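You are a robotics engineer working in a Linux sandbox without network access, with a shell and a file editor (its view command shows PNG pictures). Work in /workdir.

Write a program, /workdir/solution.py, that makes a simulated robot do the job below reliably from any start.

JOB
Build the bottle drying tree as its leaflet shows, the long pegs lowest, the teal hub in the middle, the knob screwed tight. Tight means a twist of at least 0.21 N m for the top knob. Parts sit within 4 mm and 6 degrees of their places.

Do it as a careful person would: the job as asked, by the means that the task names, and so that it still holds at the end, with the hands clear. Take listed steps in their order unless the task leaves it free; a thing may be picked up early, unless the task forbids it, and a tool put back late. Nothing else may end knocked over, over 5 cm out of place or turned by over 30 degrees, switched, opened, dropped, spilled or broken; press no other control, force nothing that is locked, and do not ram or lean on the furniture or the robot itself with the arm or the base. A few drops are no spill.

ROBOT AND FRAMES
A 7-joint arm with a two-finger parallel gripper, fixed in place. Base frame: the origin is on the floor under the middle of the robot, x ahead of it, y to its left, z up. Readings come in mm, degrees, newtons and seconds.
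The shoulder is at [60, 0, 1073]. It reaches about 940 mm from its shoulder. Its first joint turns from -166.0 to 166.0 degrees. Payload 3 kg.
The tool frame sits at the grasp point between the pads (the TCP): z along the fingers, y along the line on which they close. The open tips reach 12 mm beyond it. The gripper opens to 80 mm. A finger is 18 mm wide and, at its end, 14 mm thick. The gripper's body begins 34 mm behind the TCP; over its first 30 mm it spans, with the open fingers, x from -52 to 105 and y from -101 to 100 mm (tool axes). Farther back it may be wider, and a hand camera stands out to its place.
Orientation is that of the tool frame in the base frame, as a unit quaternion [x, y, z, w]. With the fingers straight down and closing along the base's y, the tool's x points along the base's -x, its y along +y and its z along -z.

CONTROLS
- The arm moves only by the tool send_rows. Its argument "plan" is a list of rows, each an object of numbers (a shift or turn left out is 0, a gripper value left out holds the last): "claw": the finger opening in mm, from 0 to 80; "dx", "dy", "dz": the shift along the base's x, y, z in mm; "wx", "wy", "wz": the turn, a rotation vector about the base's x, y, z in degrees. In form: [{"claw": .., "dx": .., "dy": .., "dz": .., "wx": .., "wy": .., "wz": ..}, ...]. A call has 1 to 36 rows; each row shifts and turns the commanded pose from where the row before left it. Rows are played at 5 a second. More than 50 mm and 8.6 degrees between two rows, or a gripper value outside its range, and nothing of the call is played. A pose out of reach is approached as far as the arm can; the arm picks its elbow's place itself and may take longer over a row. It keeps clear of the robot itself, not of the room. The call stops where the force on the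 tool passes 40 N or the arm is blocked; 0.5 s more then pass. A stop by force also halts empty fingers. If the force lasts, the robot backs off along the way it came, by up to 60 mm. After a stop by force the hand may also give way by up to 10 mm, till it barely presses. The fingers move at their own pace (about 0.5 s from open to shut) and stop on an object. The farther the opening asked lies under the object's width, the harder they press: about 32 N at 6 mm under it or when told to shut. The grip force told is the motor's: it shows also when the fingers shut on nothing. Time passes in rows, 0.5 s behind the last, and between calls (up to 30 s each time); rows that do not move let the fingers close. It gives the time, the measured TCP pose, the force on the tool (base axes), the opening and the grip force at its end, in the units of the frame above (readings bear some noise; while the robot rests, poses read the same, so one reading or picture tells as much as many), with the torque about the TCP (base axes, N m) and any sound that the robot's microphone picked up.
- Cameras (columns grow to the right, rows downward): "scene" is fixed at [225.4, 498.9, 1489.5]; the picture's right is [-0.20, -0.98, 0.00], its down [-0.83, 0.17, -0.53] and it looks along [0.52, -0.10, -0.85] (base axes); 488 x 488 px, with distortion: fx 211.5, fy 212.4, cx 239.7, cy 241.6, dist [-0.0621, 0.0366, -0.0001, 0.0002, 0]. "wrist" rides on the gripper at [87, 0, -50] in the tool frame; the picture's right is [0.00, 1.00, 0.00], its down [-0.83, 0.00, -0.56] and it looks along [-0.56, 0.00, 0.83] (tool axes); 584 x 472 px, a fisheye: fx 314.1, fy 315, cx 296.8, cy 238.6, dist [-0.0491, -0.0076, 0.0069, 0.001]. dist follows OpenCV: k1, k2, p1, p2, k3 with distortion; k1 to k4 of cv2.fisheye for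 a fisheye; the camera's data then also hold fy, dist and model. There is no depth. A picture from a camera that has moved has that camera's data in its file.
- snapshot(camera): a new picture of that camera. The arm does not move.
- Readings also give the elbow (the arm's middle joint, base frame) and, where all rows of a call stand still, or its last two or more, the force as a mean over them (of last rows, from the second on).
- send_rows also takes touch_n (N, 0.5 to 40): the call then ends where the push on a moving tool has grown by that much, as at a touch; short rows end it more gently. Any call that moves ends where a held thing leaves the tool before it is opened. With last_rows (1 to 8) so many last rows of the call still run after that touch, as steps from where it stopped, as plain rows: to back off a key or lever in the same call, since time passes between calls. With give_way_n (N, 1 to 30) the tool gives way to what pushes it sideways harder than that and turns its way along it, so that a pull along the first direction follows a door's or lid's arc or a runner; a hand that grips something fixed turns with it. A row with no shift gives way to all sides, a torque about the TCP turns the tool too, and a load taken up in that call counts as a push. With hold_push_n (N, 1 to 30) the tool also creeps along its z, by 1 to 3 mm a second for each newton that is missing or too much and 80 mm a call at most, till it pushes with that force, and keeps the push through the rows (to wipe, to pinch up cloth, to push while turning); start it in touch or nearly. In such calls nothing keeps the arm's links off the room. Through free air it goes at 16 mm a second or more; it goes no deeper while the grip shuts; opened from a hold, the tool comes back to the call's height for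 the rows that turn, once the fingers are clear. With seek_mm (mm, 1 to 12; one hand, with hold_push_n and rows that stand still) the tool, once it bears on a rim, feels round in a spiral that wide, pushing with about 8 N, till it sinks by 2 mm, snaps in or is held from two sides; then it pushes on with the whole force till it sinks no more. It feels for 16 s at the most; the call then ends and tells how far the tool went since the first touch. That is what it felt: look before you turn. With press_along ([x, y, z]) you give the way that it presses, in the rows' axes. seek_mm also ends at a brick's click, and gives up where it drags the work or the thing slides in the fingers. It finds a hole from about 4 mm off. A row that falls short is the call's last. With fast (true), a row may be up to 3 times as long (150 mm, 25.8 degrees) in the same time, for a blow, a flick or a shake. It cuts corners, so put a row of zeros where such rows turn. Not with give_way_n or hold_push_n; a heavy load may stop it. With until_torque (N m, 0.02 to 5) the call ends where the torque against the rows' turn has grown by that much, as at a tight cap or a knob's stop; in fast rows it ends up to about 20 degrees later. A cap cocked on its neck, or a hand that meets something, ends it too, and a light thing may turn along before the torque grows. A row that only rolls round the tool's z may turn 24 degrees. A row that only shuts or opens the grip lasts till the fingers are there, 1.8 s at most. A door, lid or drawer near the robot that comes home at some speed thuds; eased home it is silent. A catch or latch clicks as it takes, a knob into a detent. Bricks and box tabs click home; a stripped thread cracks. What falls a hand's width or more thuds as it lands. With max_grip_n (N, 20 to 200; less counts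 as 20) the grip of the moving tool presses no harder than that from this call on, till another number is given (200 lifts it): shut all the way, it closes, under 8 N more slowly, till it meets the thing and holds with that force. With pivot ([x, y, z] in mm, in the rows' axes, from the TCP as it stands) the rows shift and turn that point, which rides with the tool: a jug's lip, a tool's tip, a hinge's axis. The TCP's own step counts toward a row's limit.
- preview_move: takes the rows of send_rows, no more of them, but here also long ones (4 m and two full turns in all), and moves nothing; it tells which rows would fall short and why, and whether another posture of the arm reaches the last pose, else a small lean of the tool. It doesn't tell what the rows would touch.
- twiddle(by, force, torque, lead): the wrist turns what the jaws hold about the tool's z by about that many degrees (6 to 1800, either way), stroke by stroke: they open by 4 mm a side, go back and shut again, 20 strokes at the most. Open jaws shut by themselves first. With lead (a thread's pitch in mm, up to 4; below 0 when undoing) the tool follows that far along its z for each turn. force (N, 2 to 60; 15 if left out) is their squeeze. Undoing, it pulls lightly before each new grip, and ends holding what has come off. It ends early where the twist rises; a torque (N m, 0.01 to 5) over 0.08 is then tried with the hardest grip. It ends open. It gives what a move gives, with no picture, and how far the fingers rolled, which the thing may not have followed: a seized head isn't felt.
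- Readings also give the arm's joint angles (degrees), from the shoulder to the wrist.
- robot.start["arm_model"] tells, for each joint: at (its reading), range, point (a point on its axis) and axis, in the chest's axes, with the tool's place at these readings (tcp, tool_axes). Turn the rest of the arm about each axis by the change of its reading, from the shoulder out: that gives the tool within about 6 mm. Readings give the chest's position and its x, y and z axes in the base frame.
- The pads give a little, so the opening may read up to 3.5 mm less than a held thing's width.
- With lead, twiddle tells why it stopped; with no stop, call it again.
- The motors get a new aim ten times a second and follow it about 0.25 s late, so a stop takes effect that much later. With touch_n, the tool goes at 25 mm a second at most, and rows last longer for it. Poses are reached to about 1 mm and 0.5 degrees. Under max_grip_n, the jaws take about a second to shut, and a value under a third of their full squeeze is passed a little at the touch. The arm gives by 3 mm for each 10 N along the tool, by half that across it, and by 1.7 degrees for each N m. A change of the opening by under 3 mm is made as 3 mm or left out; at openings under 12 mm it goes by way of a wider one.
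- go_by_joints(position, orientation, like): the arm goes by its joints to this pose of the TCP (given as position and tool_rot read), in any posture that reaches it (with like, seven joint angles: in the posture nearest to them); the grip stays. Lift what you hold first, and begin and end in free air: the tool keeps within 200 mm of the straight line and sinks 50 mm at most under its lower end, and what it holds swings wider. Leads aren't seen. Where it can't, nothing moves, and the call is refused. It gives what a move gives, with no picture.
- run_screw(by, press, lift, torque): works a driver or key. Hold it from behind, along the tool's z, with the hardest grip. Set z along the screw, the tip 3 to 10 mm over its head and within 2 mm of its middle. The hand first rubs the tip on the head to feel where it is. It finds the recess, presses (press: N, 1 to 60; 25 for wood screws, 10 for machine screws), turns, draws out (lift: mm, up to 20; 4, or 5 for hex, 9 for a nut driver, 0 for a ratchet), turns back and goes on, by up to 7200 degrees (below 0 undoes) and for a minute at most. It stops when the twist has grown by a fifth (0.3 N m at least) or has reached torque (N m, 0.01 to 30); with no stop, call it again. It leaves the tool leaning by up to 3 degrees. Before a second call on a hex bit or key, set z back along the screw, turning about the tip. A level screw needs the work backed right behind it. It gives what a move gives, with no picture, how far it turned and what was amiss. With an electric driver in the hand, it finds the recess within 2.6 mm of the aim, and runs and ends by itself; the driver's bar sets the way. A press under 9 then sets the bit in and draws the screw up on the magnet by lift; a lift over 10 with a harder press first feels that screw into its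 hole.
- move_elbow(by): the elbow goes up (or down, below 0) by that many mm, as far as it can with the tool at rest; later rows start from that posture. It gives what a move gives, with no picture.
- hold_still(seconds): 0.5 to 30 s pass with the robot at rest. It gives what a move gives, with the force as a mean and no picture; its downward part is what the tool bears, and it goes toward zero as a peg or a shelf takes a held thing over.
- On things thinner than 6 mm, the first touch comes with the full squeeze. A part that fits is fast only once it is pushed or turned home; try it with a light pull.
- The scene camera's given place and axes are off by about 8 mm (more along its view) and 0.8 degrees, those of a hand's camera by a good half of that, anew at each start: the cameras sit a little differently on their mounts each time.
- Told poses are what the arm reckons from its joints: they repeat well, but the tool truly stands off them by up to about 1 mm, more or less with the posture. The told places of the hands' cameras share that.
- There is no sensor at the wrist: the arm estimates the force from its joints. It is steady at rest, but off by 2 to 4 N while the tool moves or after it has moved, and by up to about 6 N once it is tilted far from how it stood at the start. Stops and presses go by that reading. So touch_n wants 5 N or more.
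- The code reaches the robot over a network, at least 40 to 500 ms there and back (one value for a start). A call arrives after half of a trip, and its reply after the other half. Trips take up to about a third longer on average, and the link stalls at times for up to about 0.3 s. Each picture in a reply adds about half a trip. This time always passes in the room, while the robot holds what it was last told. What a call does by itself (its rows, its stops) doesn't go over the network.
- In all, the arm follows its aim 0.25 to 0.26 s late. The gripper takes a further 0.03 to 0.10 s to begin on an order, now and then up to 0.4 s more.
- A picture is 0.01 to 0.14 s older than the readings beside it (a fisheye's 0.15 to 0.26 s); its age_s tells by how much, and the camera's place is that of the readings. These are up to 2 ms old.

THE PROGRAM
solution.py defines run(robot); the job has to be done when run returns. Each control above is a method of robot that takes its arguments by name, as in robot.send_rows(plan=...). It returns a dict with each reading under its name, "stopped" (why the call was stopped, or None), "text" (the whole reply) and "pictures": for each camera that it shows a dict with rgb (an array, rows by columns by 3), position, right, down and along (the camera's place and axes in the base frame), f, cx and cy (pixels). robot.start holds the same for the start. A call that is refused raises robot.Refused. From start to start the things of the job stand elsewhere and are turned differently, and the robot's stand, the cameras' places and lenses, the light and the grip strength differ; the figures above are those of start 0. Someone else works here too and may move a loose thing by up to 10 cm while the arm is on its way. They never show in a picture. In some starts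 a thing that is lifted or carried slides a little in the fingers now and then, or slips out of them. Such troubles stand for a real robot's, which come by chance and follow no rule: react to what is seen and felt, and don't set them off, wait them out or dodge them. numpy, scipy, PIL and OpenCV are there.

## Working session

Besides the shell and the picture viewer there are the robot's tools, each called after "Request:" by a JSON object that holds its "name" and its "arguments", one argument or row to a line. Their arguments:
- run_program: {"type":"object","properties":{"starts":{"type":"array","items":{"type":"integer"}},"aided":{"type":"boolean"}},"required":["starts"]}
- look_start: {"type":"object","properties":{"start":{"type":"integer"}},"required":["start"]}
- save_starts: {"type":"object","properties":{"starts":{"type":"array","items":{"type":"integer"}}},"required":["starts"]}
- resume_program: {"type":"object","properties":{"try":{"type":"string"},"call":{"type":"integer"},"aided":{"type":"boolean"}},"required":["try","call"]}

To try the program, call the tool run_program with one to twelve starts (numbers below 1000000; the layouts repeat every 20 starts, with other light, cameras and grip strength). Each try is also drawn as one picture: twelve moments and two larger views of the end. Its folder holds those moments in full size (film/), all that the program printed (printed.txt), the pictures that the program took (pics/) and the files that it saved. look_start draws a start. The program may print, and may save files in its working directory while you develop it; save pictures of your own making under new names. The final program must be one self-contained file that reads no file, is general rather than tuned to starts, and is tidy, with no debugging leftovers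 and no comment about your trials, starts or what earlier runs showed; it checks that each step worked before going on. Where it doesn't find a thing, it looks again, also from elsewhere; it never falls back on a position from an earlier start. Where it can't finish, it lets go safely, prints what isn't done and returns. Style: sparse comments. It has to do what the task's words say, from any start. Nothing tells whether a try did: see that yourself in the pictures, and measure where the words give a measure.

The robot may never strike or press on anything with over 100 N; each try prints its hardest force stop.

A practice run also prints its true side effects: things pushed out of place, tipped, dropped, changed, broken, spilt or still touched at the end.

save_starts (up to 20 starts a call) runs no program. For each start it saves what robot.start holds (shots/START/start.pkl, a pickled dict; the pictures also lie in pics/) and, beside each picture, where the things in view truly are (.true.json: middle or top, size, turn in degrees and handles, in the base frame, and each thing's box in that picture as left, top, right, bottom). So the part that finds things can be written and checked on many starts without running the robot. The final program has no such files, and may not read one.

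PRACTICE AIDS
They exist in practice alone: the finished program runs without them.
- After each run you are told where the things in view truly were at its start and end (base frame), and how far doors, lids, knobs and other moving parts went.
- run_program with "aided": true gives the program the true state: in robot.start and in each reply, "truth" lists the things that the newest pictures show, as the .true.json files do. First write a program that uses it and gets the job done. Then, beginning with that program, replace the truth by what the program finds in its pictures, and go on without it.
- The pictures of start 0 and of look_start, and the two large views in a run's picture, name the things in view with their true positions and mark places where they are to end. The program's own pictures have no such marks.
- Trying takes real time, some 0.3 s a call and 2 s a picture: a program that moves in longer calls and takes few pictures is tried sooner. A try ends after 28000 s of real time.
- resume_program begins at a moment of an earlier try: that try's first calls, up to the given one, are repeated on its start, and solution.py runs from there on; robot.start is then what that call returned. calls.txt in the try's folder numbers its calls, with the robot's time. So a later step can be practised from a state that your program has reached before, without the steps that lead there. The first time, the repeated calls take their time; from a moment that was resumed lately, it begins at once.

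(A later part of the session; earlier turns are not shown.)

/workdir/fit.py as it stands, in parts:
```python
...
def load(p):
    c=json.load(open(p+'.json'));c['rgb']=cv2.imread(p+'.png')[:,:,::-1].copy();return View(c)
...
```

Request:
{"name": "run_program", "arguments": {
  "starts": [140,141,142,143,144,145,146,147,148,149,150,151]
}}

```text
start 140: the program ran to its end; ended at 910 s after 290 calls; force stops 0; side effects: none; picture: runs/026_start140/film.png
truly, at the start (base frame, mm): long peg middle [293.0, 675.0, 824.0], turned -45.0 degrees; long peg middle [325.0, 644.0, 824.0], turned -45.0 degrees; long peg middle [325.0, 707.0, 824.0], turned -45.0 degrees; long peg middle [357.0, 675.0, 824.0], turned -45.0 degrees; peg hub middle [452.0, 644.0, 788.0], turned -45.0 degrees; short peg middle [654.0, 244.0, 807.0], turned -45.0 degrees; short peg middle [686.0, 212.0, 807.0], turned -45.0 degrees; short peg middle [686.0, 276.0, 807.0], turned -45.0 degrees; short peg middle [718.0, 244.0, 807.0], turned -45.0 degrees; peg hub middle [413.0, 423.0, 788.0], turned -26.0 degrees; short peg middle [718.0, 308.0, 807.0], turned -45.0 degrees; short peg middle [749.0, 276.0, 807.0], turned -45.0 degrees; short peg middle [749.0, 340.0, 807.0], turned -45.0 degrees; short peg middle [781.0, 308.0, 807.0], turned -45.0 degrees; peg hub middle [350.0, 527.0, 788.0], turned -45.0 degrees; top knob middle [686.0, 413.0, 773.0], turned -54.0 degrees
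truly, at the end (base frame, mm): long peg middle [608.0, 549.0, 845.0], turned -2.0 degrees; long peg middle [518.0, 552.0, 845.0], turned -6.0 degrees; long peg middle [517.0, 462.0, 845.0], turned -122.0 degrees; long peg middle [606.0, 460.0, 845.0], turned -96.0 degrees; peg hub middle [562.0, 506.0, 914.0], turned -45.0 degrees; short peg middle [615.0, 506.0, 883.0], turned -99.0 degrees; short peg middle [562.0, 559.0, 883.0], turned -76.0 degrees; short peg middle [562.0, 454.0, 883.0], turned -73.0 degrees; short peg middle [509.0, 506.0, 883.0], turned 94.0 degrees; peg hub middle [562.0, 506.0, 862.0], turned -45.0 degrees; short peg middle [525.0, 469.0, 935.0], turned 59.0 degrees; short peg middle [599.0, 543.0, 935.0], turned -73.0 degrees; short peg middle [525.0, 544.0, 935.0], turned 2.0 degrees; short peg middle [599.0, 469.0, 935.0], turned -59.0 degrees; peg hub middle [562.0, 506.0, 810.0], turned -46.0 degrees; top knob middle [562.0, 506.0, 951.0], turned -59.0 degrees
The drying tree is built and its knob is tight.

start 141: the program ran to its end; ended at 1042 s after 461 calls; force stops 0; side effects: dt knob on the floor; picture: runs/026_start141/film.png
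truly, at the start (base frame, mm): long peg middle [152.0, 746.0, 824.0], turned -45.0 degrees; long peg middle [184.0, 714.0, 824.0], turned -45.0 degrees; long peg middle [184.0, 778.0, 824.0], turned -45.0 degrees; long peg middle [216.0, 746.0, 824.0], turned -45.0 degrees; peg hub middle [311.0, 714.0, 788.0], turned -45.0 degrees; short peg middle [513.0, 315.0, 807.0], turned -45.0 degrees; short peg middle [544.0, 283.0, 807.0], turned -45.0 degrees; short peg middle [544.0, 346.0, 807.0], turned -45.0 degrees; short peg middle [576.0, 315.0, 807.0], turned -45.0 degrees; peg hub middle [446.0, 349.0, 788.0], turned -60.0 degrees; short peg middle [576.0, 378.0, 807.0], turned -45.0 degrees; short peg middle [608.0, 346.0, 807.0], turned -45.0 degrees; short peg middle [608.0, 410.0, 807.0], turned -45.0 degrees; short peg middle [640.0, 378.0, 807.0], turned -45.0 degrees; peg hub middle [209.0, 598.0, 788.0], turned -45.0 degrees; top knob middle [544.0, 515.0, 773.0], turned 165.0 degrees
truly, at the end (base frame, mm): long peg middle [466.0, 620.0, 845.0], turned 0.0 degrees; long peg middle [375.0, 532.0, 845.0], turned -80.0 degrees; long peg middle [464.0, 531.0, 845.0], turned -137.0 degrees; long peg middle [376.0, 622.0, 845.0], turned -38.0 degrees; peg hub middle [421.0, 577.0, 914.0], turned -45.0 degrees; short peg middle [384.0, 539.0, 935.0], turned -54.0 degrees; short peg middle [458.0, 539.0, 935.0], turned -59.0 degrees; short peg middle [458.0, 614.0, 935.0], turned 101.0 degrees; short peg middle [384.0, 614.0, 935.0], turned 90.0 degrees; peg hub middle [421.0, 576.0, 862.0], turned -47.0 degrees; short peg middle [419.0, 524.0, 883.0], turned -93.0 degrees; short peg middle [368.0, 578.0, 883.0], turned 38.0 degrees; short peg middle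 [423.0, 629.0, 883.0], turned 102.0 degrees; short peg middle [474.0, 574.0, 883.0], turned 163.0 degrees; peg hub middle [420.0, 576.0, 810.0], turned -46.0 degrees
Stopped: no place to look from. Not done: screwing the knob tight.

start 142: the program ran to its end; ended at 892 s after 293 calls; force stops 0; side effects: none; picture: runs/026_start142/film.png
truly, at the start (base frame, mm): long peg middle [152.0, 675.0, 824.0], turned -45.0 degrees; long peg middle [184.0, 643.0, 824.0], turned -45.0 degrees; long peg middle [184.0, 707.0, 824.0], turned -45.0 degrees; long peg middle [216.0, 675.0, 824.0], turned -45.0 degrees; peg hub middle [311.0, 643.0, 788.0], turned -45.0 degrees; short peg middle [513.0, 244.0, 807.0], turned -45.0 degrees; short peg middle [544.0, 212.0, 807.0], turned -45.0 degrees; short peg middle [544.0, 276.0, 807.0], turned -45.0 degrees; short peg middle [576.0, 244.0, 807.0], turned -45.0 degrees; peg hub middle [322.0, 359.0, 788.0], turned -140.0 degrees; short peg middle [576.0, 308.0, 807.0], turned -45.0 degrees; short peg middle [608.0, 276.0, 807.0], turned -45.0 degrees; short peg middle [608.0, 339.0, 807.0], turned -45.0 degrees; short peg middle [640.0, 308.0, 807.0], turned -45.0 degrees; peg hub middle [209.0, 527.0, 788.0], turned -45.0 degrees; top knob middle [528.0, 441.0, 773.0], turned 37.0 degrees
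truly, at the end (base frame, mm): long peg middle [376.0, 551.0, 845.0], turned -61.0 degrees; long peg middle [376.0, 461.0, 845.0], turned 85.0 degrees; long peg middle [465.0, 461.0, 845.0], turned -107.0 degrees; long peg middle [466.0, 551.0, 845.0], turned -149.0 degrees; peg hub middle [421.0, 506.0, 914.0], turned -45.0 degrees; short peg middle [384.0, 469.0, 935.0], turned -54.0 degrees; short peg middle [458.0, 469.0, 935.0], turned -40.0 degrees; short peg middle [458.0, 543.0, 935.0], turned 85.0 degrees; short peg middle [383.0, 543.0, 935.0], turned 17.0 degrees; peg hub middle [421.0, 506.0, 862.0], turned -136.0 degrees; short peg middle [473.0, 505.0, 883.0], turned 52.0 degrees; short peg middle [368.0, 507.0, 883.0], turned 61.0 degrees; short peg middle [422.0, 559.0, 883.0], turned 95.0 degrees; short peg middle [420.0, 453.0, 883.0], turned -51.0 degrees; peg hub middle [421.0, 506.0, 810.0], turned -45.0 degrees; top knob middle [420.0, 506.0, 951.0], turned 25.0 degrees
The drying tree is built and its knob is tight.

start 143: the program ran to its end; ended at 802 s after 277 calls; force stops 0; side effects: none; picture: runs/026_start143/film.png
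truly, at the start (base frame, mm): long peg middle [187.0, 569.0, 824.0], turned -45.0 degrees; long peg middle [219.0, 537.0, 824.0], turned -45.0 degrees; long peg middle [219.0, 601.0, 824.0], turned -45.0 degrees; long peg middle [251.0, 569.0, 824.0], turned -45.0 degrees; peg hub middle [346.0, 537.0, 788.0], turned -45.0 degrees; short peg middle [548.0, 138.0, 807.0], turned -45.0 degrees; short peg middle [580.0, 106.0, 807.0], turned -45.0 degrees; short peg middle [580.0, 170.0, 807.0], turned -45.0 degrees; short peg middle [612.0, 138.0, 807.0], turned -45.0 degrees; peg hub middle [306.0, 333.0, 788.0], turned -138.0 degrees; short peg middle [612.0, 202.0, 807.0], turned -45.0 degrees; short peg middle [643.0, 170.0, 807.0], turned -45.0 degrees; short peg middle [643.0, 233.0, 807.0], turned -45.0 degrees; short peg middle [675.0, 202.0, 807.0], turned -45.0 degrees; peg hub middle [244.0, 421.0, 788.0], turned -45.0 degrees; top knob middle [576.0, 293.0, 773.0], turned -45.0 degrees
truly, at the end (base frame, mm): long peg middle [502.0, 355.0, 845.0], turned -126.0 degrees; long peg middle [411.0, 444.0, 845.0], turned -30.0 degrees; long peg middle [501.0, 445.0, 845.0], turned 163.0 degrees; long peg middle [412.0, 354.0, 845.0], turned -41.0 degrees; peg hub middle [456.0, 400.0, 914.0], turned -43.0 degrees; short peg middle [495.0, 363.0, 935.0], turned -57.0 degrees; short peg middle [418.0, 436.0, 935.0], turned 38.0 degrees; short peg middle [420.0, 361.0, 935.0], turned -52.0 degrees; short peg middle [492.0, 438.0, 935.0], turned 128.0 degrees; peg hub middle [456.0, 400.0, 862.0], turned -134.0 degrees; short peg middle [509.0, 401.0, 883.0], turned 42.0 degrees; short peg middle [455.0, 452.0, 883.0], turned 97.0 degrees; short peg middle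 [404.0, 398.0, 883.0], turned 15.0 degrees; short peg middle [457.0, 347.0, 883.0], turned -103.0 degrees; peg hub middle [456.0, 399.0, 810.0], turned -135.0 degrees; top knob middle [456.0, 400.0, 951.0], turned 10.0 degrees
The drying tree is built and its knob is tight.

start 144: the program ran to its end; ended at 908 s after 288 calls; force stops 0; side effects: none; picture: runs/026_start144/film.png
truly, at the start (base frame, mm): long peg middle [223.0, 605.0, 824.0], turned -45.0 degrees; long peg middle [255.0, 573.0, 824.0], turned -45.0 degrees; long peg middle [255.0, 636.0, 824.0], turned -45.0 degrees; long peg middle [286.0, 605.0, 824.0], turned -45.0 degrees; peg hub middle [382.0, 573.0, 788.0], turned -45.0 degrees; short peg middle [583.0, 173.0, 807.0], turned -45.0 degrees; short peg middle [615.0, 141.0, 807.0], turned -45.0 degrees; short peg middle [615.0, 205.0, 807.0], turned -45.0 degrees; short peg middle [647.0, 173.0, 807.0], turned -45.0 degrees; peg hub middle [577.0, 83.0, 788.0], turned -133.0 degrees; short peg middle [647.0, 237.0, 807.0], turned -45.0 degrees; short peg middle [679.0, 205.0, 807.0], turned -45.0 degrees; short peg middle [679.0, 269.0, 807.0], turned -45.0 degrees; short peg middle [711.0, 237.0, 807.0], turned -45.0 degrees; peg hub middle [279.0, 456.0, 788.0], turned -45.0 degrees; top knob middle [648.0, 362.0, 773.0], turned 63.0 degrees
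truly, at the end (base frame, mm): long peg middle [448.0, 481.0, 845.0], turned -32.0 degrees; long peg middle [446.0, 391.0, 845.0], turned -55.0 degrees; long peg middle [536.0, 389.0, 845.0], turned -127.0 degrees; long peg middle [538.0, 479.0, 845.0], turned -150.0 degrees; peg hub middle [492.0, 435.0, 914.0], turned -45.0 degrees; short peg middle [454.0, 398.0, 935.0], turned -54.0 degrees; short peg middle [529.0, 398.0, 935.0], turned -48.0 degrees; short peg middle [529.0, 472.0, 935.0], turned 59.0 degrees; short peg middle [455.0, 472.0, 935.0], turned 17.0 degrees; peg hub middle [492.0, 435.0, 862.0], turned -47.0 degrees; short peg middle [493.0, 487.0, 883.0], turned 86.0 degrees; short peg middle [439.0, 437.0, 883.0], turned 60.0 degrees; short peg middle [490.0, 382.0, 883.0], turned -106.0 degrees; short peg middle [544.0, 433.0, 883.0], turned 116.0 degrees; peg hub middle [492.0, 435.0, 810.0], turned -46.0 degrees; top knob middle [491.0, 435.0, 951.0], turned -2.0 degrees
The drying tree is built and its knob is tight.

start 145: the program ran to its end; ended at 811 s after 290 calls; force stops 0; side effects: none; picture: runs/026_start145/film.png
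truly, at the start (base frame, mm): long peg middle [81.0, 675.0, 824.0], turned -45.0 degrees; long peg middle [113.0, 643.0, 824.0], turned -45.0 degrees; long peg middle [113.0, 707.0, 824.0], turned -45.0 degrees; long peg middle [145.0, 675.0, 824.0], turned -45.0 degrees; peg hub middle [240.0, 643.0, 788.0], turned -45.0 degrees; short peg middle [442.0, 244.0, 807.0], turned -45.0 degrees; short peg middle [474.0, 212.0, 807.0], turned -45.0 degrees; short peg middle [474.0, 276.0, 807.0], turned -45.0 degrees; short peg middle [506.0, 244.0, 807.0], turned -45.0 degrees; peg hub middle [279.0, 345.0, 788.0], turned -130.0 degrees; short peg middle [506.0, 308.0, 807.0], turned -45.0 degrees; short peg middle [537.0, 276.0, 807.0], turned -45.0 degrees; short peg middle [537.0, 339.0, 807.0], turned -45.0 degrees; short peg middle [569.0, 308.0, 807.0], turned -45.0 degrees; peg hub middle [138.0, 527.0, 788.0], turned -45.0 degrees; top knob middle [470.0, 400.0, 773.0], turned -45.0 degrees
truly, at the end (base frame, mm): long peg middle [305.0, 461.0, 845.0], turned -128.0 degrees; long peg middle [394.0, 460.0, 845.0], turned -140.0 degrees; long peg middle [307.0, 551.0, 845.0], turned -43.0 degrees; peg hub middle [350.0, 505.0, 914.0], turned -44.0 degrees; short peg middle [314.0, 467.0, 935.0], turned -53.0 degrees; short peg middle [388.0, 469.0, 935.0], turned -58.0 degrees; short peg middle [387.0, 543.0, 935.0], turned 60.0 degrees; short peg middle [312.0, 542.0, 935.0], turned 18.0 degrees; peg hub middle [350.0, 505.0, 862.0], turned -138.0 degrees; short peg middle [298.0, 508.0, 883.0], turned 38.0 degrees; short peg middle [403.0, 503.0, 883.0], turned -84.0 degrees; short peg middle [353.0, 558.0, 883.0], turned 102.0 degrees; short peg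 middle [348.0, 453.0, 883.0], turned -107.0 degrees; peg hub middle [351.0, 505.0, 810.0], turned -46.0 degrees; top knob middle [350.0, 505.0, 951.0], turned -46.0 degrees; drip dish middle [350.0, 505.0, 857.0], turned -45.0 degrees
The drying tree is built and its knob is tight.

start 146: the program ran to its end; ended at 824 s after 275 calls; force stops 0; side effects: none; picture: runs/026_start146/film.png
truly, at the start (base frame, mm): long peg middle [187.0, 781.0, 824.0], turned -45.0 degrees; long peg middle [219.0, 750.0, 824.0], turned -45.0 degrees; long peg middle [219.0, 813.0, 824.0], turned -45.0 degrees; long peg middle [251.0, 781.0, 824.0], turned -45.0 degrees; peg hub middle [346.0, 750.0, 788.0], turned -45.0 degrees; short peg middle [548.0, 350.0, 807.0], turned -45.0 degrees; short peg middle [580.0, 318.0, 807.0], turned -45.0 degrees; short peg middle [580.0, 382.0, 807.0], turned -45.0 degrees; short peg middle [612.0, 350.0, 807.0], turned -45.0 degrees; peg hub middle [483.0, 291.0, 788.0], turned -133.0 degrees; short peg middle [611.0, 414.0, 807.0], turned -45.0 degrees; short peg middle [643.0, 382.0, 807.0], turned -45.0 degrees; short peg middle [643.0, 446.0, 807.0], turned -45.0 degrees; short peg middle [675.0, 414.0, 807.0], turned -45.0 degrees; peg hub middle [244.0, 633.0, 788.0], turned -45.0 degrees; top knob middle [606.0, 547.0, 773.0], turned 48.0 degrees
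truly, at the end (base frame, mm): long peg middle [411.0, 567.0, 845.0], turned -149.0 degrees; long peg middle [500.0, 657.0, 845.0], turned -91.0 degrees; long peg middle [501.0, 567.0, 845.0], turned -144.0 degrees; long peg middle [410.0, 657.0, 845.0], turned -59.0 degrees; peg hub middle [456.0, 612.0, 914.0], turned -45.0 degrees; short peg middle [493.0, 575.0, 935.0], turned 17.0 degrees; short peg middle [457.0, 665.0, 883.0], turned -77.0 degrees; short peg middle [419.0, 650.0, 935.0], turned 73.0 degrees; short peg middle [509.0, 610.0, 883.0], turned -64.0 degrees; peg hub middle [456.0, 612.0, 862.0], turned 43.0 degrees; short peg middle [418.0, 575.0, 935.0], turned -36.0 degrees; short peg middle [493.0, 650.0, 935.0], turned -95.0 degrees; short peg middle [454.0, 560.0, 883.0], turned -92.0 degrees; short peg middle [404.0, 613.0, 883.0], turned 52.0 degrees; peg hub middle [455.0, 612.0, 810.0], turned -45.0 degrees; top knob middle [456.0, 612.0, 951.0], turned 48.0 degrees
The drying tree is built and its knob is tight.

start 147: the program ran to its end; ended at 808 s after 295 calls; force stops 0; side effects: none; picture: runs/026_start147/film.png
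truly, at the start (base frame, mm): long peg middle [81.0, 605.0, 824.0], turned -45.0 degrees; long peg middle [113.0, 573.0, 824.0], turned -45.0 degrees; long peg middle [113.0, 636.0, 824.0], turned -45.0 degrees; long peg middle [145.0, 605.0, 824.0], turned -45.0 degrees; peg hub middle [261.0, 585.0, 788.0], turned 58.0 degrees; short peg middle [442.0, 173.0, 807.0], turned -45.0 degrees; short peg middle [474.0, 142.0, 807.0], turned -45.0 degrees; short peg middle [474.0, 205.0, 807.0], turned -45.0 degrees; short peg middle [506.0, 173.0, 807.0], turned -45.0 degrees; peg hub middle [287.0, 231.0, 788.0], turned 54.0 degrees; short peg middle [505.0, 237.0, 807.0], turned -45.0 degrees; short peg middle [537.0, 205.0, 807.0], turned -45.0 degrees; short peg middle [537.0, 269.0, 807.0], turned -45.0 degrees; short peg middle [569.0, 237.0, 807.0], turned -45.0 degrees; peg hub middle [138.0, 456.0, 788.0], turned -45.0 degrees; top knob middle [470.0, 329.0, 773.0], turned -45.0 degrees
truly, at the end (base frame, mm): long peg middle [392.0, 388.0, 845.0], turned -147.0 degrees; long peg middle [307.0, 482.0, 845.0], turned -34.0 degrees; long peg middle [397.0, 478.0, 845.0], turned 160.0 degrees; long peg middle [303.0, 393.0, 845.0], turned 42.0 degrees; peg hub middle [350.0, 435.0, 914.0], turned 45.0 degrees; short peg middle [387.0, 398.0, 935.0], turned -35.0 degrees; short peg middle [313.0, 472.0, 935.0], turned 47.0 degrees; short peg middle [312.0, 398.0, 935.0], turned -36.0 degrees; short peg middle [387.0, 472.0, 935.0], turned 107.0 degrees; peg hub middle [349.0, 435.0, 862.0], turned 45.0 degrees; short peg middle [297.0, 436.0, 883.0], turned -100.0 degrees; short peg middle [402.0, 434.0, 883.0], turned -41.0 degrees; short peg middle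 [350.0, 382.0, 883.0], turned -104.0 degrees; short peg middle [350.0, 487.0, 883.0], turned 39.0 degrees; peg hub middle [350.0, 435.0, 810.0], turned -48.0 degrees; top knob middle [350.0, 435.0, 951.0], turned 28.0 degrees
The drying tree is built and its knob is tight.

start 148: the program ran to its end; ended at 898 s after 284 calls; force stops 0; side effects: none; picture: runs/026_start148/film.png
truly, at the start (base frame, mm): long peg middle [258.0, 640.0, 824.0], turned -45.0 degrees; long peg middle [290.0, 608.0, 824.0], turned -45.0 degrees; long peg middle [290.0, 672.0, 824.0], turned -45.0 degrees; long peg middle [321.0, 640.0, 824.0], turned -45.0 degrees; peg hub middle [444.0, 624.0, 788.0], turned -59.0 degrees; short peg middle [619.0, 209.0, 807.0], turned -45.0 degrees; short peg middle [650.0, 177.0, 807.0], turned -45.0 degrees; short peg middle [650.0, 241.0, 807.0], turned -45.0 degrees; short peg middle [682.0, 209.0, 807.0], turned -45.0 degrees; peg hub middle [618.0, 341.0, 788.0], turned -86.0 degrees; short peg middle [682.0, 273.0, 807.0], turned -45.0 degrees; short peg middle [714.0, 241.0, 807.0], turned -45.0 degrees; short peg middle [714.0, 304.0, 807.0], turned -45.0 degrees; short peg middle [746.0, 273.0, 807.0], turned -45.0 degrees; peg hub middle [314.0, 492.0, 788.0], turned -45.0 degrees; top knob middle [676.0, 398.0, 773.0], turned 126.0 degrees
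truly, at the end (base frame, mm): long peg middle [573.0, 514.0, 845.0], turned -38.0 degrees; long peg middle [483.0, 516.0, 845.0], turned -60.0 degrees; long peg middle [481.0, 427.0, 845.0], turned -74.0 degrees; long peg middle [571.0, 424.0, 845.0], turned -109.0 degrees; peg hub middle [527.0, 471.0, 914.0], turned -134.0 degrees; short peg middle [565.0, 434.0, 935.0], turned -48.0 degrees; short peg middle [526.0, 523.0, 883.0], turned -90.0 degrees; short peg middle [489.0, 507.0, 935.0], turned 19.0 degrees; short peg middle [490.0, 432.0, 935.0], turned 6.0 degrees; peg hub middle [527.0, 471.0, 862.0], turned -45.0 degrees; short peg middle [527.0, 418.0, 883.0], turned -91.0 degrees; short peg middle [563.0, 509.0, 935.0], turned 109.0 degrees; short peg middle [579.0, 471.0, 883.0], turned 81.0 degrees; short peg middle [474.0, 471.0, 883.0], turned 41.0 degrees; peg hub middle [527.0, 470.0, 810.0], turned -46.0 degrees; top knob middle [527.0, 470.0, 951.0], turned -168.0 degrees
The drying tree is built and its knob is tight.

start 149: the program ran to its end; ended at 788 s after 274 calls; force stops 0; side effects: none; picture: runs/026_start149/film.png
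truly, at the start (base frame, mm): long peg middle [152.0, 605.0, 824.0], turned -45.0 degrees; long peg middle [184.0, 573.0, 824.0], turned -45.0 degrees; long peg middle [184.0, 636.0, 824.0], turned -45.0 degrees; long peg middle [216.0, 605.0, 824.0], turned -45.0 degrees; peg hub middle [311.0, 573.0, 788.0], turned -45.0 degrees; short peg middle [513.0, 173.0, 807.0], turned -45.0 degrees; short peg middle [544.0, 141.0, 807.0], turned -45.0 degrees; short peg middle [544.0, 205.0, 807.0], turned -45.0 degrees; short peg middle [576.0, 173.0, 807.0], turned -45.0 degrees; peg hub middle [459.0, 235.0, 788.0], turned -115.0 degrees; short peg middle [576.0, 237.0, 807.0], turned -45.0 degrees; short peg middle [608.0, 205.0, 807.0], turned -45.0 degrees; short peg middle [608.0, 269.0, 807.0], turned -45.0 degrees; short peg middle [640.0, 237.0, 807.0], turned -45.0 degrees; peg hub middle [209.0, 456.0, 788.0], turned -45.0 degrees; top knob middle [541.0, 329.0, 773.0], turned -45.0 degrees
truly, at the end (base frame, mm): long peg middle [377.0, 390.0, 845.0], turned -130.0 degrees; long peg middle [375.0, 479.0, 845.0], turned -30.0 degrees; long peg middle [465.0, 481.0, 845.0], turned -16.0 degrees; long peg middle [466.0, 391.0, 845.0], turned -125.0 degrees; peg hub middle [421.0, 435.0, 914.0], turned -44.0 degrees; short peg middle [458.0, 399.0, 935.0], turned -44.0 degrees; short peg middle [382.0, 472.0, 935.0], turned 37.0 degrees; short peg middle [384.0, 397.0, 935.0], turned -41.0 degrees; short peg middle [457.0, 473.0, 935.0], turned 133.0 degrees; peg hub middle [421.0, 435.0, 862.0], turned -132.0 degrees; short peg middle [368.0, 432.0, 883.0], turned 4.0 degrees; short peg middle [473.0, 438.0, 883.0], turned 65.0 degrees; short peg middle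 [423.0, 382.0, 883.0], turned -100.0 degrees; short peg middle [418.0, 488.0, 883.0], turned 34.0 degrees; peg hub middle [421.0, 435.0, 810.0], turned -44.0 degrees; top knob middle [421.0, 435.0, 951.0], turned -157.0 degrees
The drying tree is built and its knob is tight.

start 150: the program ran to its end; ended at 912 s after 289 calls; force stops 0; side effects: none; picture: runs/026_start150/film.png
truly, at the start (base frame, mm): long peg middle [293.0, 605.0, 824.0], turned -45.0 degrees; long peg middle [325.0, 573.0, 824.0], turned -45.0 degrees; long peg middle [325.0, 637.0, 824.0], turned -45.0 degrees; long peg middle [357.0, 605.0, 824.0], turned -45.0 degrees; peg hub middle [452.0, 573.0, 788.0], turned -45.0 degrees; short peg middle [654.0, 174.0, 807.0], turned -45.0 degrees; short peg middle [686.0, 142.0, 807.0], turned -45.0 degrees; short peg middle [686.0, 205.0, 807.0], turned -45.0 degrees; short peg middle [718.0, 174.0, 807.0], turned -45.0 degrees; peg hub middle [463.0, 271.0, 788.0], turned -12.0 degrees; short peg middle [718.0, 237.0, 807.0], turned -45.0 degrees; short peg middle [749.0, 205.0, 807.0], turned -45.0 degrees; short peg middle [749.0, 269.0, 807.0], turned -45.0 degrees; short peg middle [781.0, 237.0, 807.0], turned -45.0 degrees; peg hub middle [350.0, 456.0, 788.0], turned -45.0 degrees; top knob middle [713.0, 345.0, 773.0], turned 10.0 degrees
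truly, at the end (base frame, mm): long peg middle [607.0, 479.0, 845.0], turned -37.0 degrees; long peg middle [518.0, 480.0, 845.0], turned -29.0 degrees; long peg middle [517.0, 390.0, 845.0], turned -150.0 degrees; long peg middle [607.0, 389.0, 845.0], turned -127.0 degrees; peg hub middle [562.0, 435.0, 914.0], turned -44.0 degrees; short peg middle [510.0, 434.0, 883.0], turned 46.0 degrees; short peg middle [615.0, 435.0, 883.0], turned -82.0 degrees; short peg middle [599.0, 473.0, 935.0], turned -72.0 degrees; short peg middle [563.0, 382.0, 883.0], turned 2.0 degrees; peg hub middle [562.0, 435.0, 862.0], turned 46.0 degrees; short peg middle [525.0, 397.0, 935.0], turned -72.0 degrees; short peg middle [599.0, 398.0, 935.0], turned -48.0 degrees; short peg middle [562.0, 487.0, 883.0], turned 92.0 degrees; short peg middle [524.0, 472.0, 935.0], turned 18.0 degrees; peg hub middle [562.0, 435.0, 810.0], turned -45.0 degrees; top knob middle [562.0, 435.0, 951.0], turned -100.0 degrees
The drying tree is built and its knob is tight.

start 151: the program ran to its end; ended at 899 s after 273 calls; force stops 0; side effects: none; picture: runs/026_start151/film.png
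truly, at the start (base frame, mm): long peg middle [329.0, 640.0, 824.0], turned -45.0 degrees; long peg middle [360.0, 608.0, 824.0], turned -45.0 degrees; long peg middle [360.0, 672.0, 824.0], turned -45.0 degrees; long peg middle [392.0, 640.0, 824.0], turned -45.0 degrees; peg hub middle [488.0, 608.0, 788.0], turned -45.0 degrees; short peg middle [689.0, 209.0, 807.0], turned -45.0 degrees; short peg middle [721.0, 177.0, 807.0], turned -45.0 degrees; short peg middle [721.0, 241.0, 807.0], turned -45.0 degrees; short peg middle [753.0, 209.0, 807.0], turned -45.0 degrees; peg hub middle [684.0, 302.0, 788.0], turned -51.0 degrees; short peg middle [753.0, 273.0, 807.0], turned -45.0 degrees; short peg middle [785.0, 241.0, 807.0], turned -45.0 degrees; short peg middle [785.0, 304.0, 807.0], turned -45.0 degrees; short peg middle [817.0, 273.0, 807.0], turned -45.0 degrees; peg hub middle [353.0, 446.0, 788.0], turned 99.0 degrees; top knob middle [741.0, 401.0, 773.0], turned 27.0 degrees
truly, at the end (base frame, mm): long peg middle [643.0, 514.0, 845.0], turned -14.0 degrees; long peg middle [554.0, 516.0, 845.0], turned -46.0 degrees; long peg middle [552.0, 426.0, 845.0], turned -177.0 degrees; long peg middle [641.0, 425.0, 845.0], turned -133.0 degrees; peg hub middle [597.0, 471.0, 914.0], turned -45.0 degrees; short peg middle [650.0, 472.0, 883.0], turned -79.0 degrees; short peg middle [596.0, 523.0, 883.0], turned -74.0 degrees; short peg middle [599.0, 418.0, 883.0], turned -102.0 degrees; short peg middle [545.0, 469.0, 883.0], turned 94.0 degrees; peg hub middle [597.0, 470.0, 862.0], turned -43.0 degrees; short peg middle [560.0, 433.0, 935.0], turned 59.0 degrees; short peg middle [634.0, 508.0, 935.0], turned -78.0 degrees; short peg middle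 [560.0, 508.0, 935.0], turned 2.0 degrees; short peg middle [635.0, 434.0, 935.0], turned -49.0 degrees; peg hub middle [598.0, 470.0, 810.0], turned 44.0 degrees; top knob middle [597.0, 470.0, 951.0], turned 122.0 degrees
The drying tree is built and its knob is tight.
```

```bash
cd /workdir && cmp solution.py sol_026.py && ls runs/026_start141 && ls runs/026_start141/pics | wc -l && cat runs/026_start141/printed.txt && sed -n '235,330p' runs/026_start141/calls.txt | cut -c1-220
```

```text
calls.txt
film
film.png
pics
printed.txt
solution.py
328
Stopped: no place to look from. Not done: screwing the knob tight.
235 532.0 s snapshot
236 542.6 s send_rows
237 542.6 s snapshot
238 545.9 s send_rows
239 546.9 s send_rows
240 548.9 s send_rows
241 549.0 s snapshot
242 555.1 s send_rows
243 555.2 s snapshot
244 558.7 s send_rows
245 563.3 s send_rows
246 564.7 s send_rows
247 566.5 s send_rows
248 566.6 s snapshot
249 575.7 s send_rows
250 575.8 s snapshot
251 579.3 s send_rows
252 580.3 s send_rows
253 582.3 s send_rows
254 582.4 s snapshot
255 585.8 s send_rows
256 585.8 s snapshot
257 589.0 s send_rows
258 593.4 s send_rows
259 594.4 s send_rows
260 596.0 s send_rows
261 596.1 s snapshot
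262 603.7 s send_rows
263 603.8 s snapshot
264 607.1 s send_rows
265 608.1 s send_rows
266 610.1 s send_rows
267 610.2 s snapshot
268 615.9 s send_rows
269 616.0 s snapshot
270 619.4 s send_rows
271 623.7 s send_rows
272 624.7 s send_rows
273 626.5 s send_rows
274 626.6 s snapshot
275 633.2 s send_rows
276 633.3 s snapshot
277 636.8 s send_rows
278 638.3 s send_rows
279 640.3 s send_rows
280 640.4 s snapshot
281 645.1 s send_rows
282 645.2 s snapshot
283 647.8 s send_rows
284 651.4 s send_rows
285 651.5 s snapshot
286 653.9 s send_rows
287 655.4 s send_rows
288 655.5 s snapshot
289 658.0 s send_rows
290 661.4 s send_rows
291 661.5 s snapshot
292 664.0 s send_rows
293 665.4 s send_rows
294 665.6 s snapshot
295 668.2 s send_rows
296 671.7 s send_rows
297 671.8 s snapshot
298 674.2 s send_rows
299 675.7 s send_rows
300 675.8 s snapshot
301 678.4 s send_rows
302 686.2 s send_rows
303 687.6 s send_rows
304 689.2 s send_rows
305 689.3 s snapshot
306 699.3 s send_rows
307 699.4 s snapshot
308 702.9 s send_rows
309 703.9 s send_rows
310 705.9 s send_rows
311 706.0 s snapshot
312 712.9 s send_rows
313 713.0 s snapshot
314 716.5 s send_rows
315 720.9 s send_rows
316 721.9 s send_rows
317 723.7 s send_rows
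318 723.7 s snapshot
319 729.9 s move_elbow
320 737.6 s send_rows
321 737.7 s snapshot
322 741.0 s send_rows
323 742.0 s send_rows
324 744.0 s send_rows
325 744.1 s snapshot
326 751.8 s send_rows
327 751.9 s snapshot
328 755.3 s send_rows
329 759.9 s send_rows
330 761.3 s send_rows
```

View /workdir/runs/026_start141/film.png

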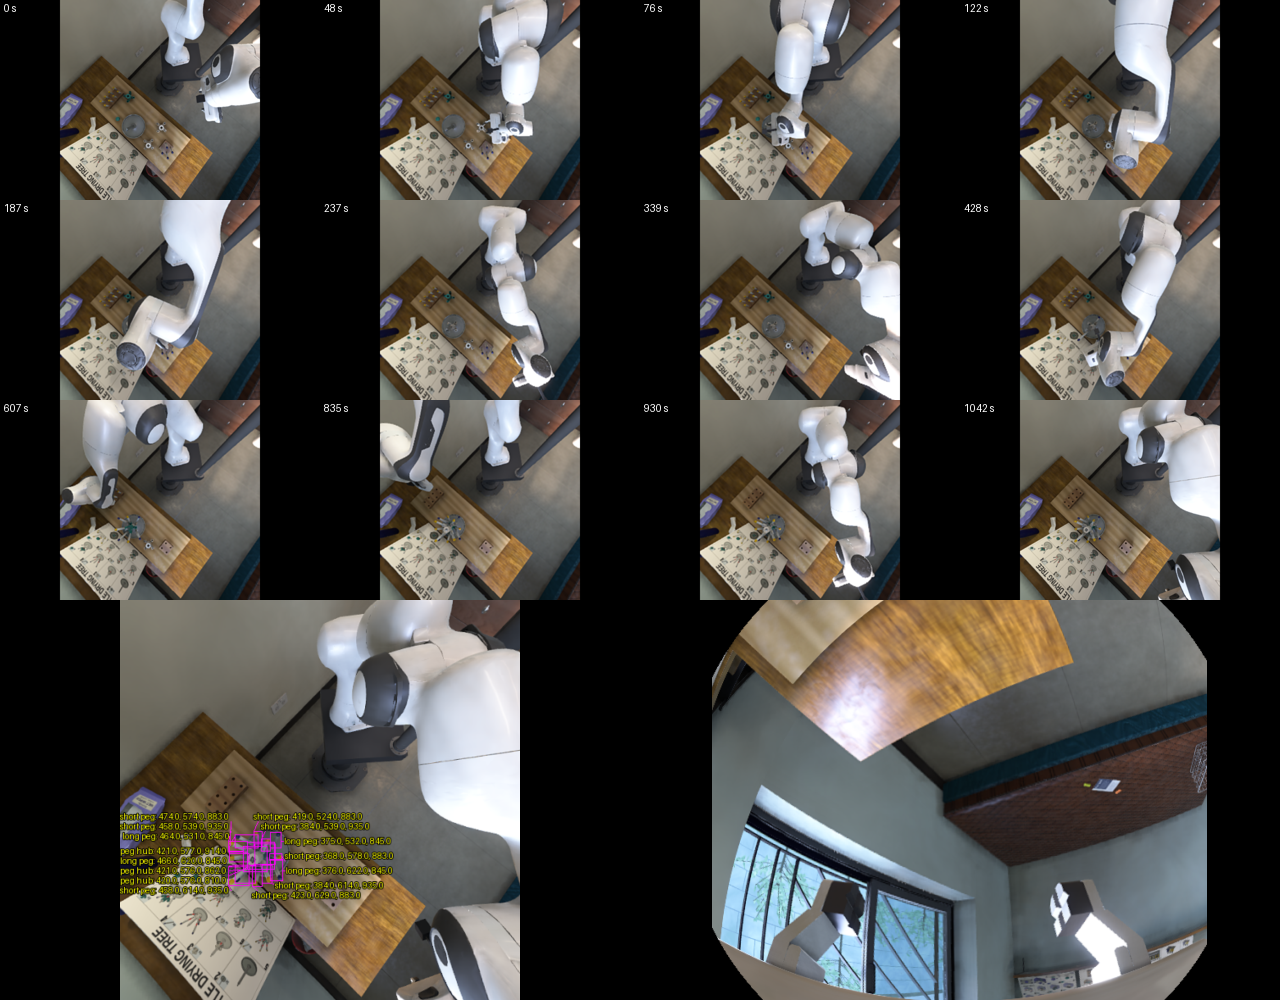

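```bash
cd /workdir && sed -n '330,400p' runs/026_start141/calls.txt | cut -c1-120 | tr '\n' ';'; echo; ls runs/026_start141/pics | grep png | tail -75 | tr '\n' ' '; cat dv.py | head -60; cat sheet.py | head -40
```

```text
330 761.3 s send_rows;331 762.9 s send_rows;332 763.0 s snapshot;333 773.0 s send_rows;334 773.1 s snapshot;335 776.4 s send_rows;336 777.8 s send_rows;337 779.8 s send_rows;338 779.9 s snapshot;339 784.4 s send_rows;340 784.5 s snapshot;341 787.8 s send_rows;342 792.1 s send_rows;343 793.1 s send_rows;344 794.7 s send_rows;345 795.0 s snapshot;346 801.6 s send_rows;347 801.7 s snapshot;348 805.2 s send_rows;349 806.2 s send_rows;350 808.1 s send_rows;351 808.2 s snapshot;352 811.9 s send_rows;353 812.0 s snapshot;354 815.5 s send_rows;355 820.0 s send_rows;356 821.0 s send_rows;357 822.5 s send_rows;358 822.6 s snapshot;359 827.1 s send_rows;360 827.2 s snapshot;361 829.7 s send_rows;362 829.8 s snapshot;363 832.6 s send_rows;364 832.7 s snapshot;365 835.2 s send_rows;366 835.3 s snapshot;367 839.7 s send_rows;368 839.7 s snapshot;369 840.8 s move_elbow;370 844.6 s send_rows;371 844.7 s snapshot;372 846.7 s move_elbow;373 851.3 s send_rows;374 851.4 s snapshot;375 854.5 s send_rows;376 854.6 s snapshot;377 859.6 s send_rows;378 859.7 s snapshot;379 866.1 s send_rows;380 866.2 s snapshot;381 867.2 s move_elbow;382 875.0 s send_rows;383 878.8 s send_rows;384 878.9 s snapshot;385 880.6 s move_elbow;386 887.0 s send_rows;387 887.1 s snapshot;388 890.7 s send_rows;389 890.8 s snapshot;390 892.1 s move_elbow;391 894.5 s send_rows;392 894.6 s snapshot;393 895.6 s move_elbow;394 898.2 s send_rows;395 898.3 s snapshot;396 899.3 s move_elbow;397 901.7 s send_rows;398 901.8 s snapshot;399 903.1 s move_elbow;400 907.1 s send_rows;
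283_wrist.png 288_wrist.png 291_wrist.png 295_wrist.png 297_wrist.png 302_wrist.png 304_wrist.png 309_wrist.png 311_wrist.png 316_wrist.png 318_wrist.png 323_wrist.png 325_wrist.png 328_wrist.png 331_wrist.png 334_wrist.png 337_wrist.png 340_wrist.png 344_wrist.png 349_wrist.png 351_wrist.png 355_wrist.png 358_wrist.png 363_wrist.png 366_wrist.png 370_wrist.png 373_wrist.png 378_wrist.png 380_wrist.png 384_wrist.png 386_wrist.png 392_wrist.png 394_wrist.png 398_wrist.png 400_wrist.png 405_wrist.png 407_wrist.png 409_wrist.png 411_wrist.png 414_wrist.png 416_wrist.png 419_wrist.png 422_wrist.png 424_wrist.png 426_wrist.png 428_wrist.png 432_wrist.png 436_wrist.png 438_wrist.png 441_wrist.png 444_wrist.png 447_wrist.png 450_wrist.png 453_wrist.png 455_wrist.png 459_wrist.png 461_wrist.png 463_wrist.png 465_wrist.png 468_wrist.png 470_wrist.png 473_wrist.png 476_wrist.png 479_wrist.png 482_wrist.png 485_wrist.png 489_wrist.png 492_wrist.png 495_wrist.png 497_wrist.png 500_wrist.png 503_wrist.png 505_wrist.png 507_wrist.png 511_wrist.png from lib import *
import json,pickle,glob,time,sys
np.set_printoptions(suppress=True,precision=2,linewidth=170)
def loadv(p,mount,gap=80):
    c=json.load(open(p+'.json'));c['rgb']=cv2.imread(p+'.png')[:,:,::-1].copy()
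    R=Rotation.from_matrix(np.column_stack([c[k] for k in ('right','down','along')])).as_matrix()@MOUNT[:3,:3].T
    return View(c,np.array(c['position'])-R@MOUNT[:3,3],gap,mount)
def rgb(v): return np.clip(v.image,0,255)[:,:,::-1]
def draw(v,P,sc=4,half=60,ctr=None,gamma=.7):
    a=v.project(P) if len(P) else np.zeros((0,2));c=np.round((a.min(0)+a.max(0))/2 if ctr is None else ctr).astype(int)
    hx,hy=(half,half) if np.isscalar(half) else half
    im=cv2.getRectSubPix(rgb(v).astype('uint8').copy(),(2*hx+1,2*hy+1),(float(c[0]),float(c[1])))
    im=cv2.resize((255*(im/255.)**gamma).astype('uint8'),None,fx=sc,fy=sc,interpolation=cv2.INTER_CUBIC)
    for q in (a-c+[hx,hy]+.5)*sc-.5: cv2.circle(im,(int(q[0]*16),int(q[1]*16)),16,(0,0,255),-1,cv2.LINE_AA,4)
    return im
def sheet(ims,cols,name='/workdir/pics/a.png'):
    h=max(i.shape[0] for i in ims);w=max(i.shape[1] for i in ims)
    ims=[np.pad(i,((0,h-i.shape[0]),(0,w-i.shape[1]),(0,0))) for i in ims]
    while len(ims)%cols: ims.append(ims[0]*0)
    cv2.imwrite(name,np.vstack([np.hstack(ims[i:i+cols]) for i in range(0,len(ims),cols)]))
def label(im,t): cv2.putText(im,str(t),(3,14),0,.45,(0,255,255),1,cv2.LINE_AA);return im
def surveys():
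    for f in sorted(glob.glob('/workdir/runs/01[23]_*/log.pkl')):
        D,L=pickle.load(open(f,'rb'));M=MOUNT.copy();T={}
        for l in L:
            for t in l[3]: T[(t['name'],tuple(np.round(np.array(t['centre'])/8)))]=t
        yield f.split('/')[-2],D,[View(l[2],l[0],l[1],M) for l in L if 'fy' in l[2] and l[2]['rgb'].shape[1]==584],list(T.values())
def stream(run):
    f=open(glob.glob(f'/workdir/runs/{run}*/views.pkl')[0],'rb');L=[]
    while True:
        try: L.append(pickle.load(f))
        except EOFError: return L
def V(d): return View(d['pic'],d['tcp'],d['gap'],d['mount'])
def parts(d): return [Part(*p) for p in d['parts']]
import cv2,glob,sys,numpy as np
run=sys.argv[1];a,b=int(sys.argv[2]),int(sys.argv[3]);cols=int(sys.argv[4]) if len(sys.argv)>4 else 3
crop=[int(x) for x in sys.argv[5].split(',')] if len(sys.argv)>5 else None
sc=float(sys.argv[6]) if len(sys.argv)>6 else 1
d=glob.glob(f'runs/{run}*')[0]
f=sorted(glob.glob(d+'/pics/*wrist.png'),key=lambda s:int(s.split('/')[-1].split('_')[0]))[a:b]
ims=[]
for x in f:
    im=cv2.imread(x)
    if crop: im=im[crop[1]:crop[3],crop[0]:crop[2]]
    im=cv2.resize(im,None,fx=sc,fy=sc,interpolation=cv2.INTER_CUBIC)
    cv2.putText(im,x.split('/')[-1].split('_')[0],(3,16),0,.55,(0,255,255),2);ims.append(im)
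while len(ims)%cols: ims.append(ims[0]*0)
cv2.imwrite('pics/a.png',np.vstack([np.hstack(ims[i:i+cols]) for i in range(0,len(ims),cols)]))
```

```bash
cd /workdir && python3 - <<'E'
import cv2,numpy as np,json
ns=[392,394,398,400,405,407,409,411,414,416,419,422]
ims=[]
for n in ns:
    im=cv2.imread(f'runs/026_start141/pics/{n}_wrist.png'); c=json.load(open(f'runs/026_start141/pics/{n}_wrist.json'))
    print(n,np.round(c['position']),{k:v for k,v in c.items() if k in('time_s','age_s')})
    im=cv2.resize(im,None,fx=.8,fy=.8);cv2.putText(im,str(n),(3,16),0,.55,(0,255,255),2);ims.append(im)
cv2.imwrite('pics/a.png',np.vstack([np.hstack(ims[i:i+4]) for i in range(0,12,4)]))
E
grep -c snapshot runs/026_start141/calls.txt; ls runs/026_start141/pics | grep wrist.png | wc -l; grep snapshot runs/026_start141/calls.txt | tail -42 | tr '\n' ';'
```

```text
392 [ 325.  463. 1049.] {'age_s': 0.2}
394 [478. 264. 939.] {'age_s': 0.171}
398 [468. 263. 935.] {'age_s': 0.184}
400 [ 443.  476. 1084.] {'age_s': 0.198}
405 [ 446.  480. 1072.] {'age_s': 0.174}
407 [  82.  614. 1082.] {'age_s': 0.188}
409 [ 201.  493. 1082.] {'age_s': 0.197}
411 [ 340.  349. 1082.] {'age_s': 0.183}
414 [ 460.  229. 1082.] {'age_s': 0.202}
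416 [ 113.  536. 1041.] {'age_s': 0.186}
419 [ 141.  478. 1041.] {'age_s': 0.172}
422 [ 480.  472. 1110.] {'age_s': 0.189}
162
163
351 808.2 s snapshot;353 812.0 s snapshot;358 822.6 s snapshot;360 827.2 s snapshot;362 829.8 s snapshot;364 832.7 s snapshot;366 835.3 s snapshot;368 839.7 s snapshot;371 844.7 s snapshot;374 851.4 s snapshot;376 854.6 s snapshot;378 859.7 s snapshot;380 866.2 s snapshot;384 878.9 s snapshot;387 887.1 s snapshot;389 890.8 s snapshot;392 894.6 s snapshot;395 898.3 s snapshot;398 901.8 s snapshot;401 907.2 s snapshot;404 912.1 s snapshot;406 918.0 s snapshot;409 930.0 s snapshot;411 936.6 s snapshot;413 942.7 s snapshot;415 948.1 s snapshot;418 951.6 s snapshot;420 955.1 s snapshot;423 958.6 s snapshot;426 962.4 s snapshot;429 965.9 s snapshot;432 971.3 s snapshot;435 976.2 s snapshot;438 982.8 s snapshot;441 987.1 s snapshot;444 993.3 s snapshot;446 999.8 s snapshot;449 1011.6 s snapshot;452 1019.6 s snapshot;454 1025.7 s snapshot;456 1031.1 s snapshot;459 1034.6 s snapshot;
```

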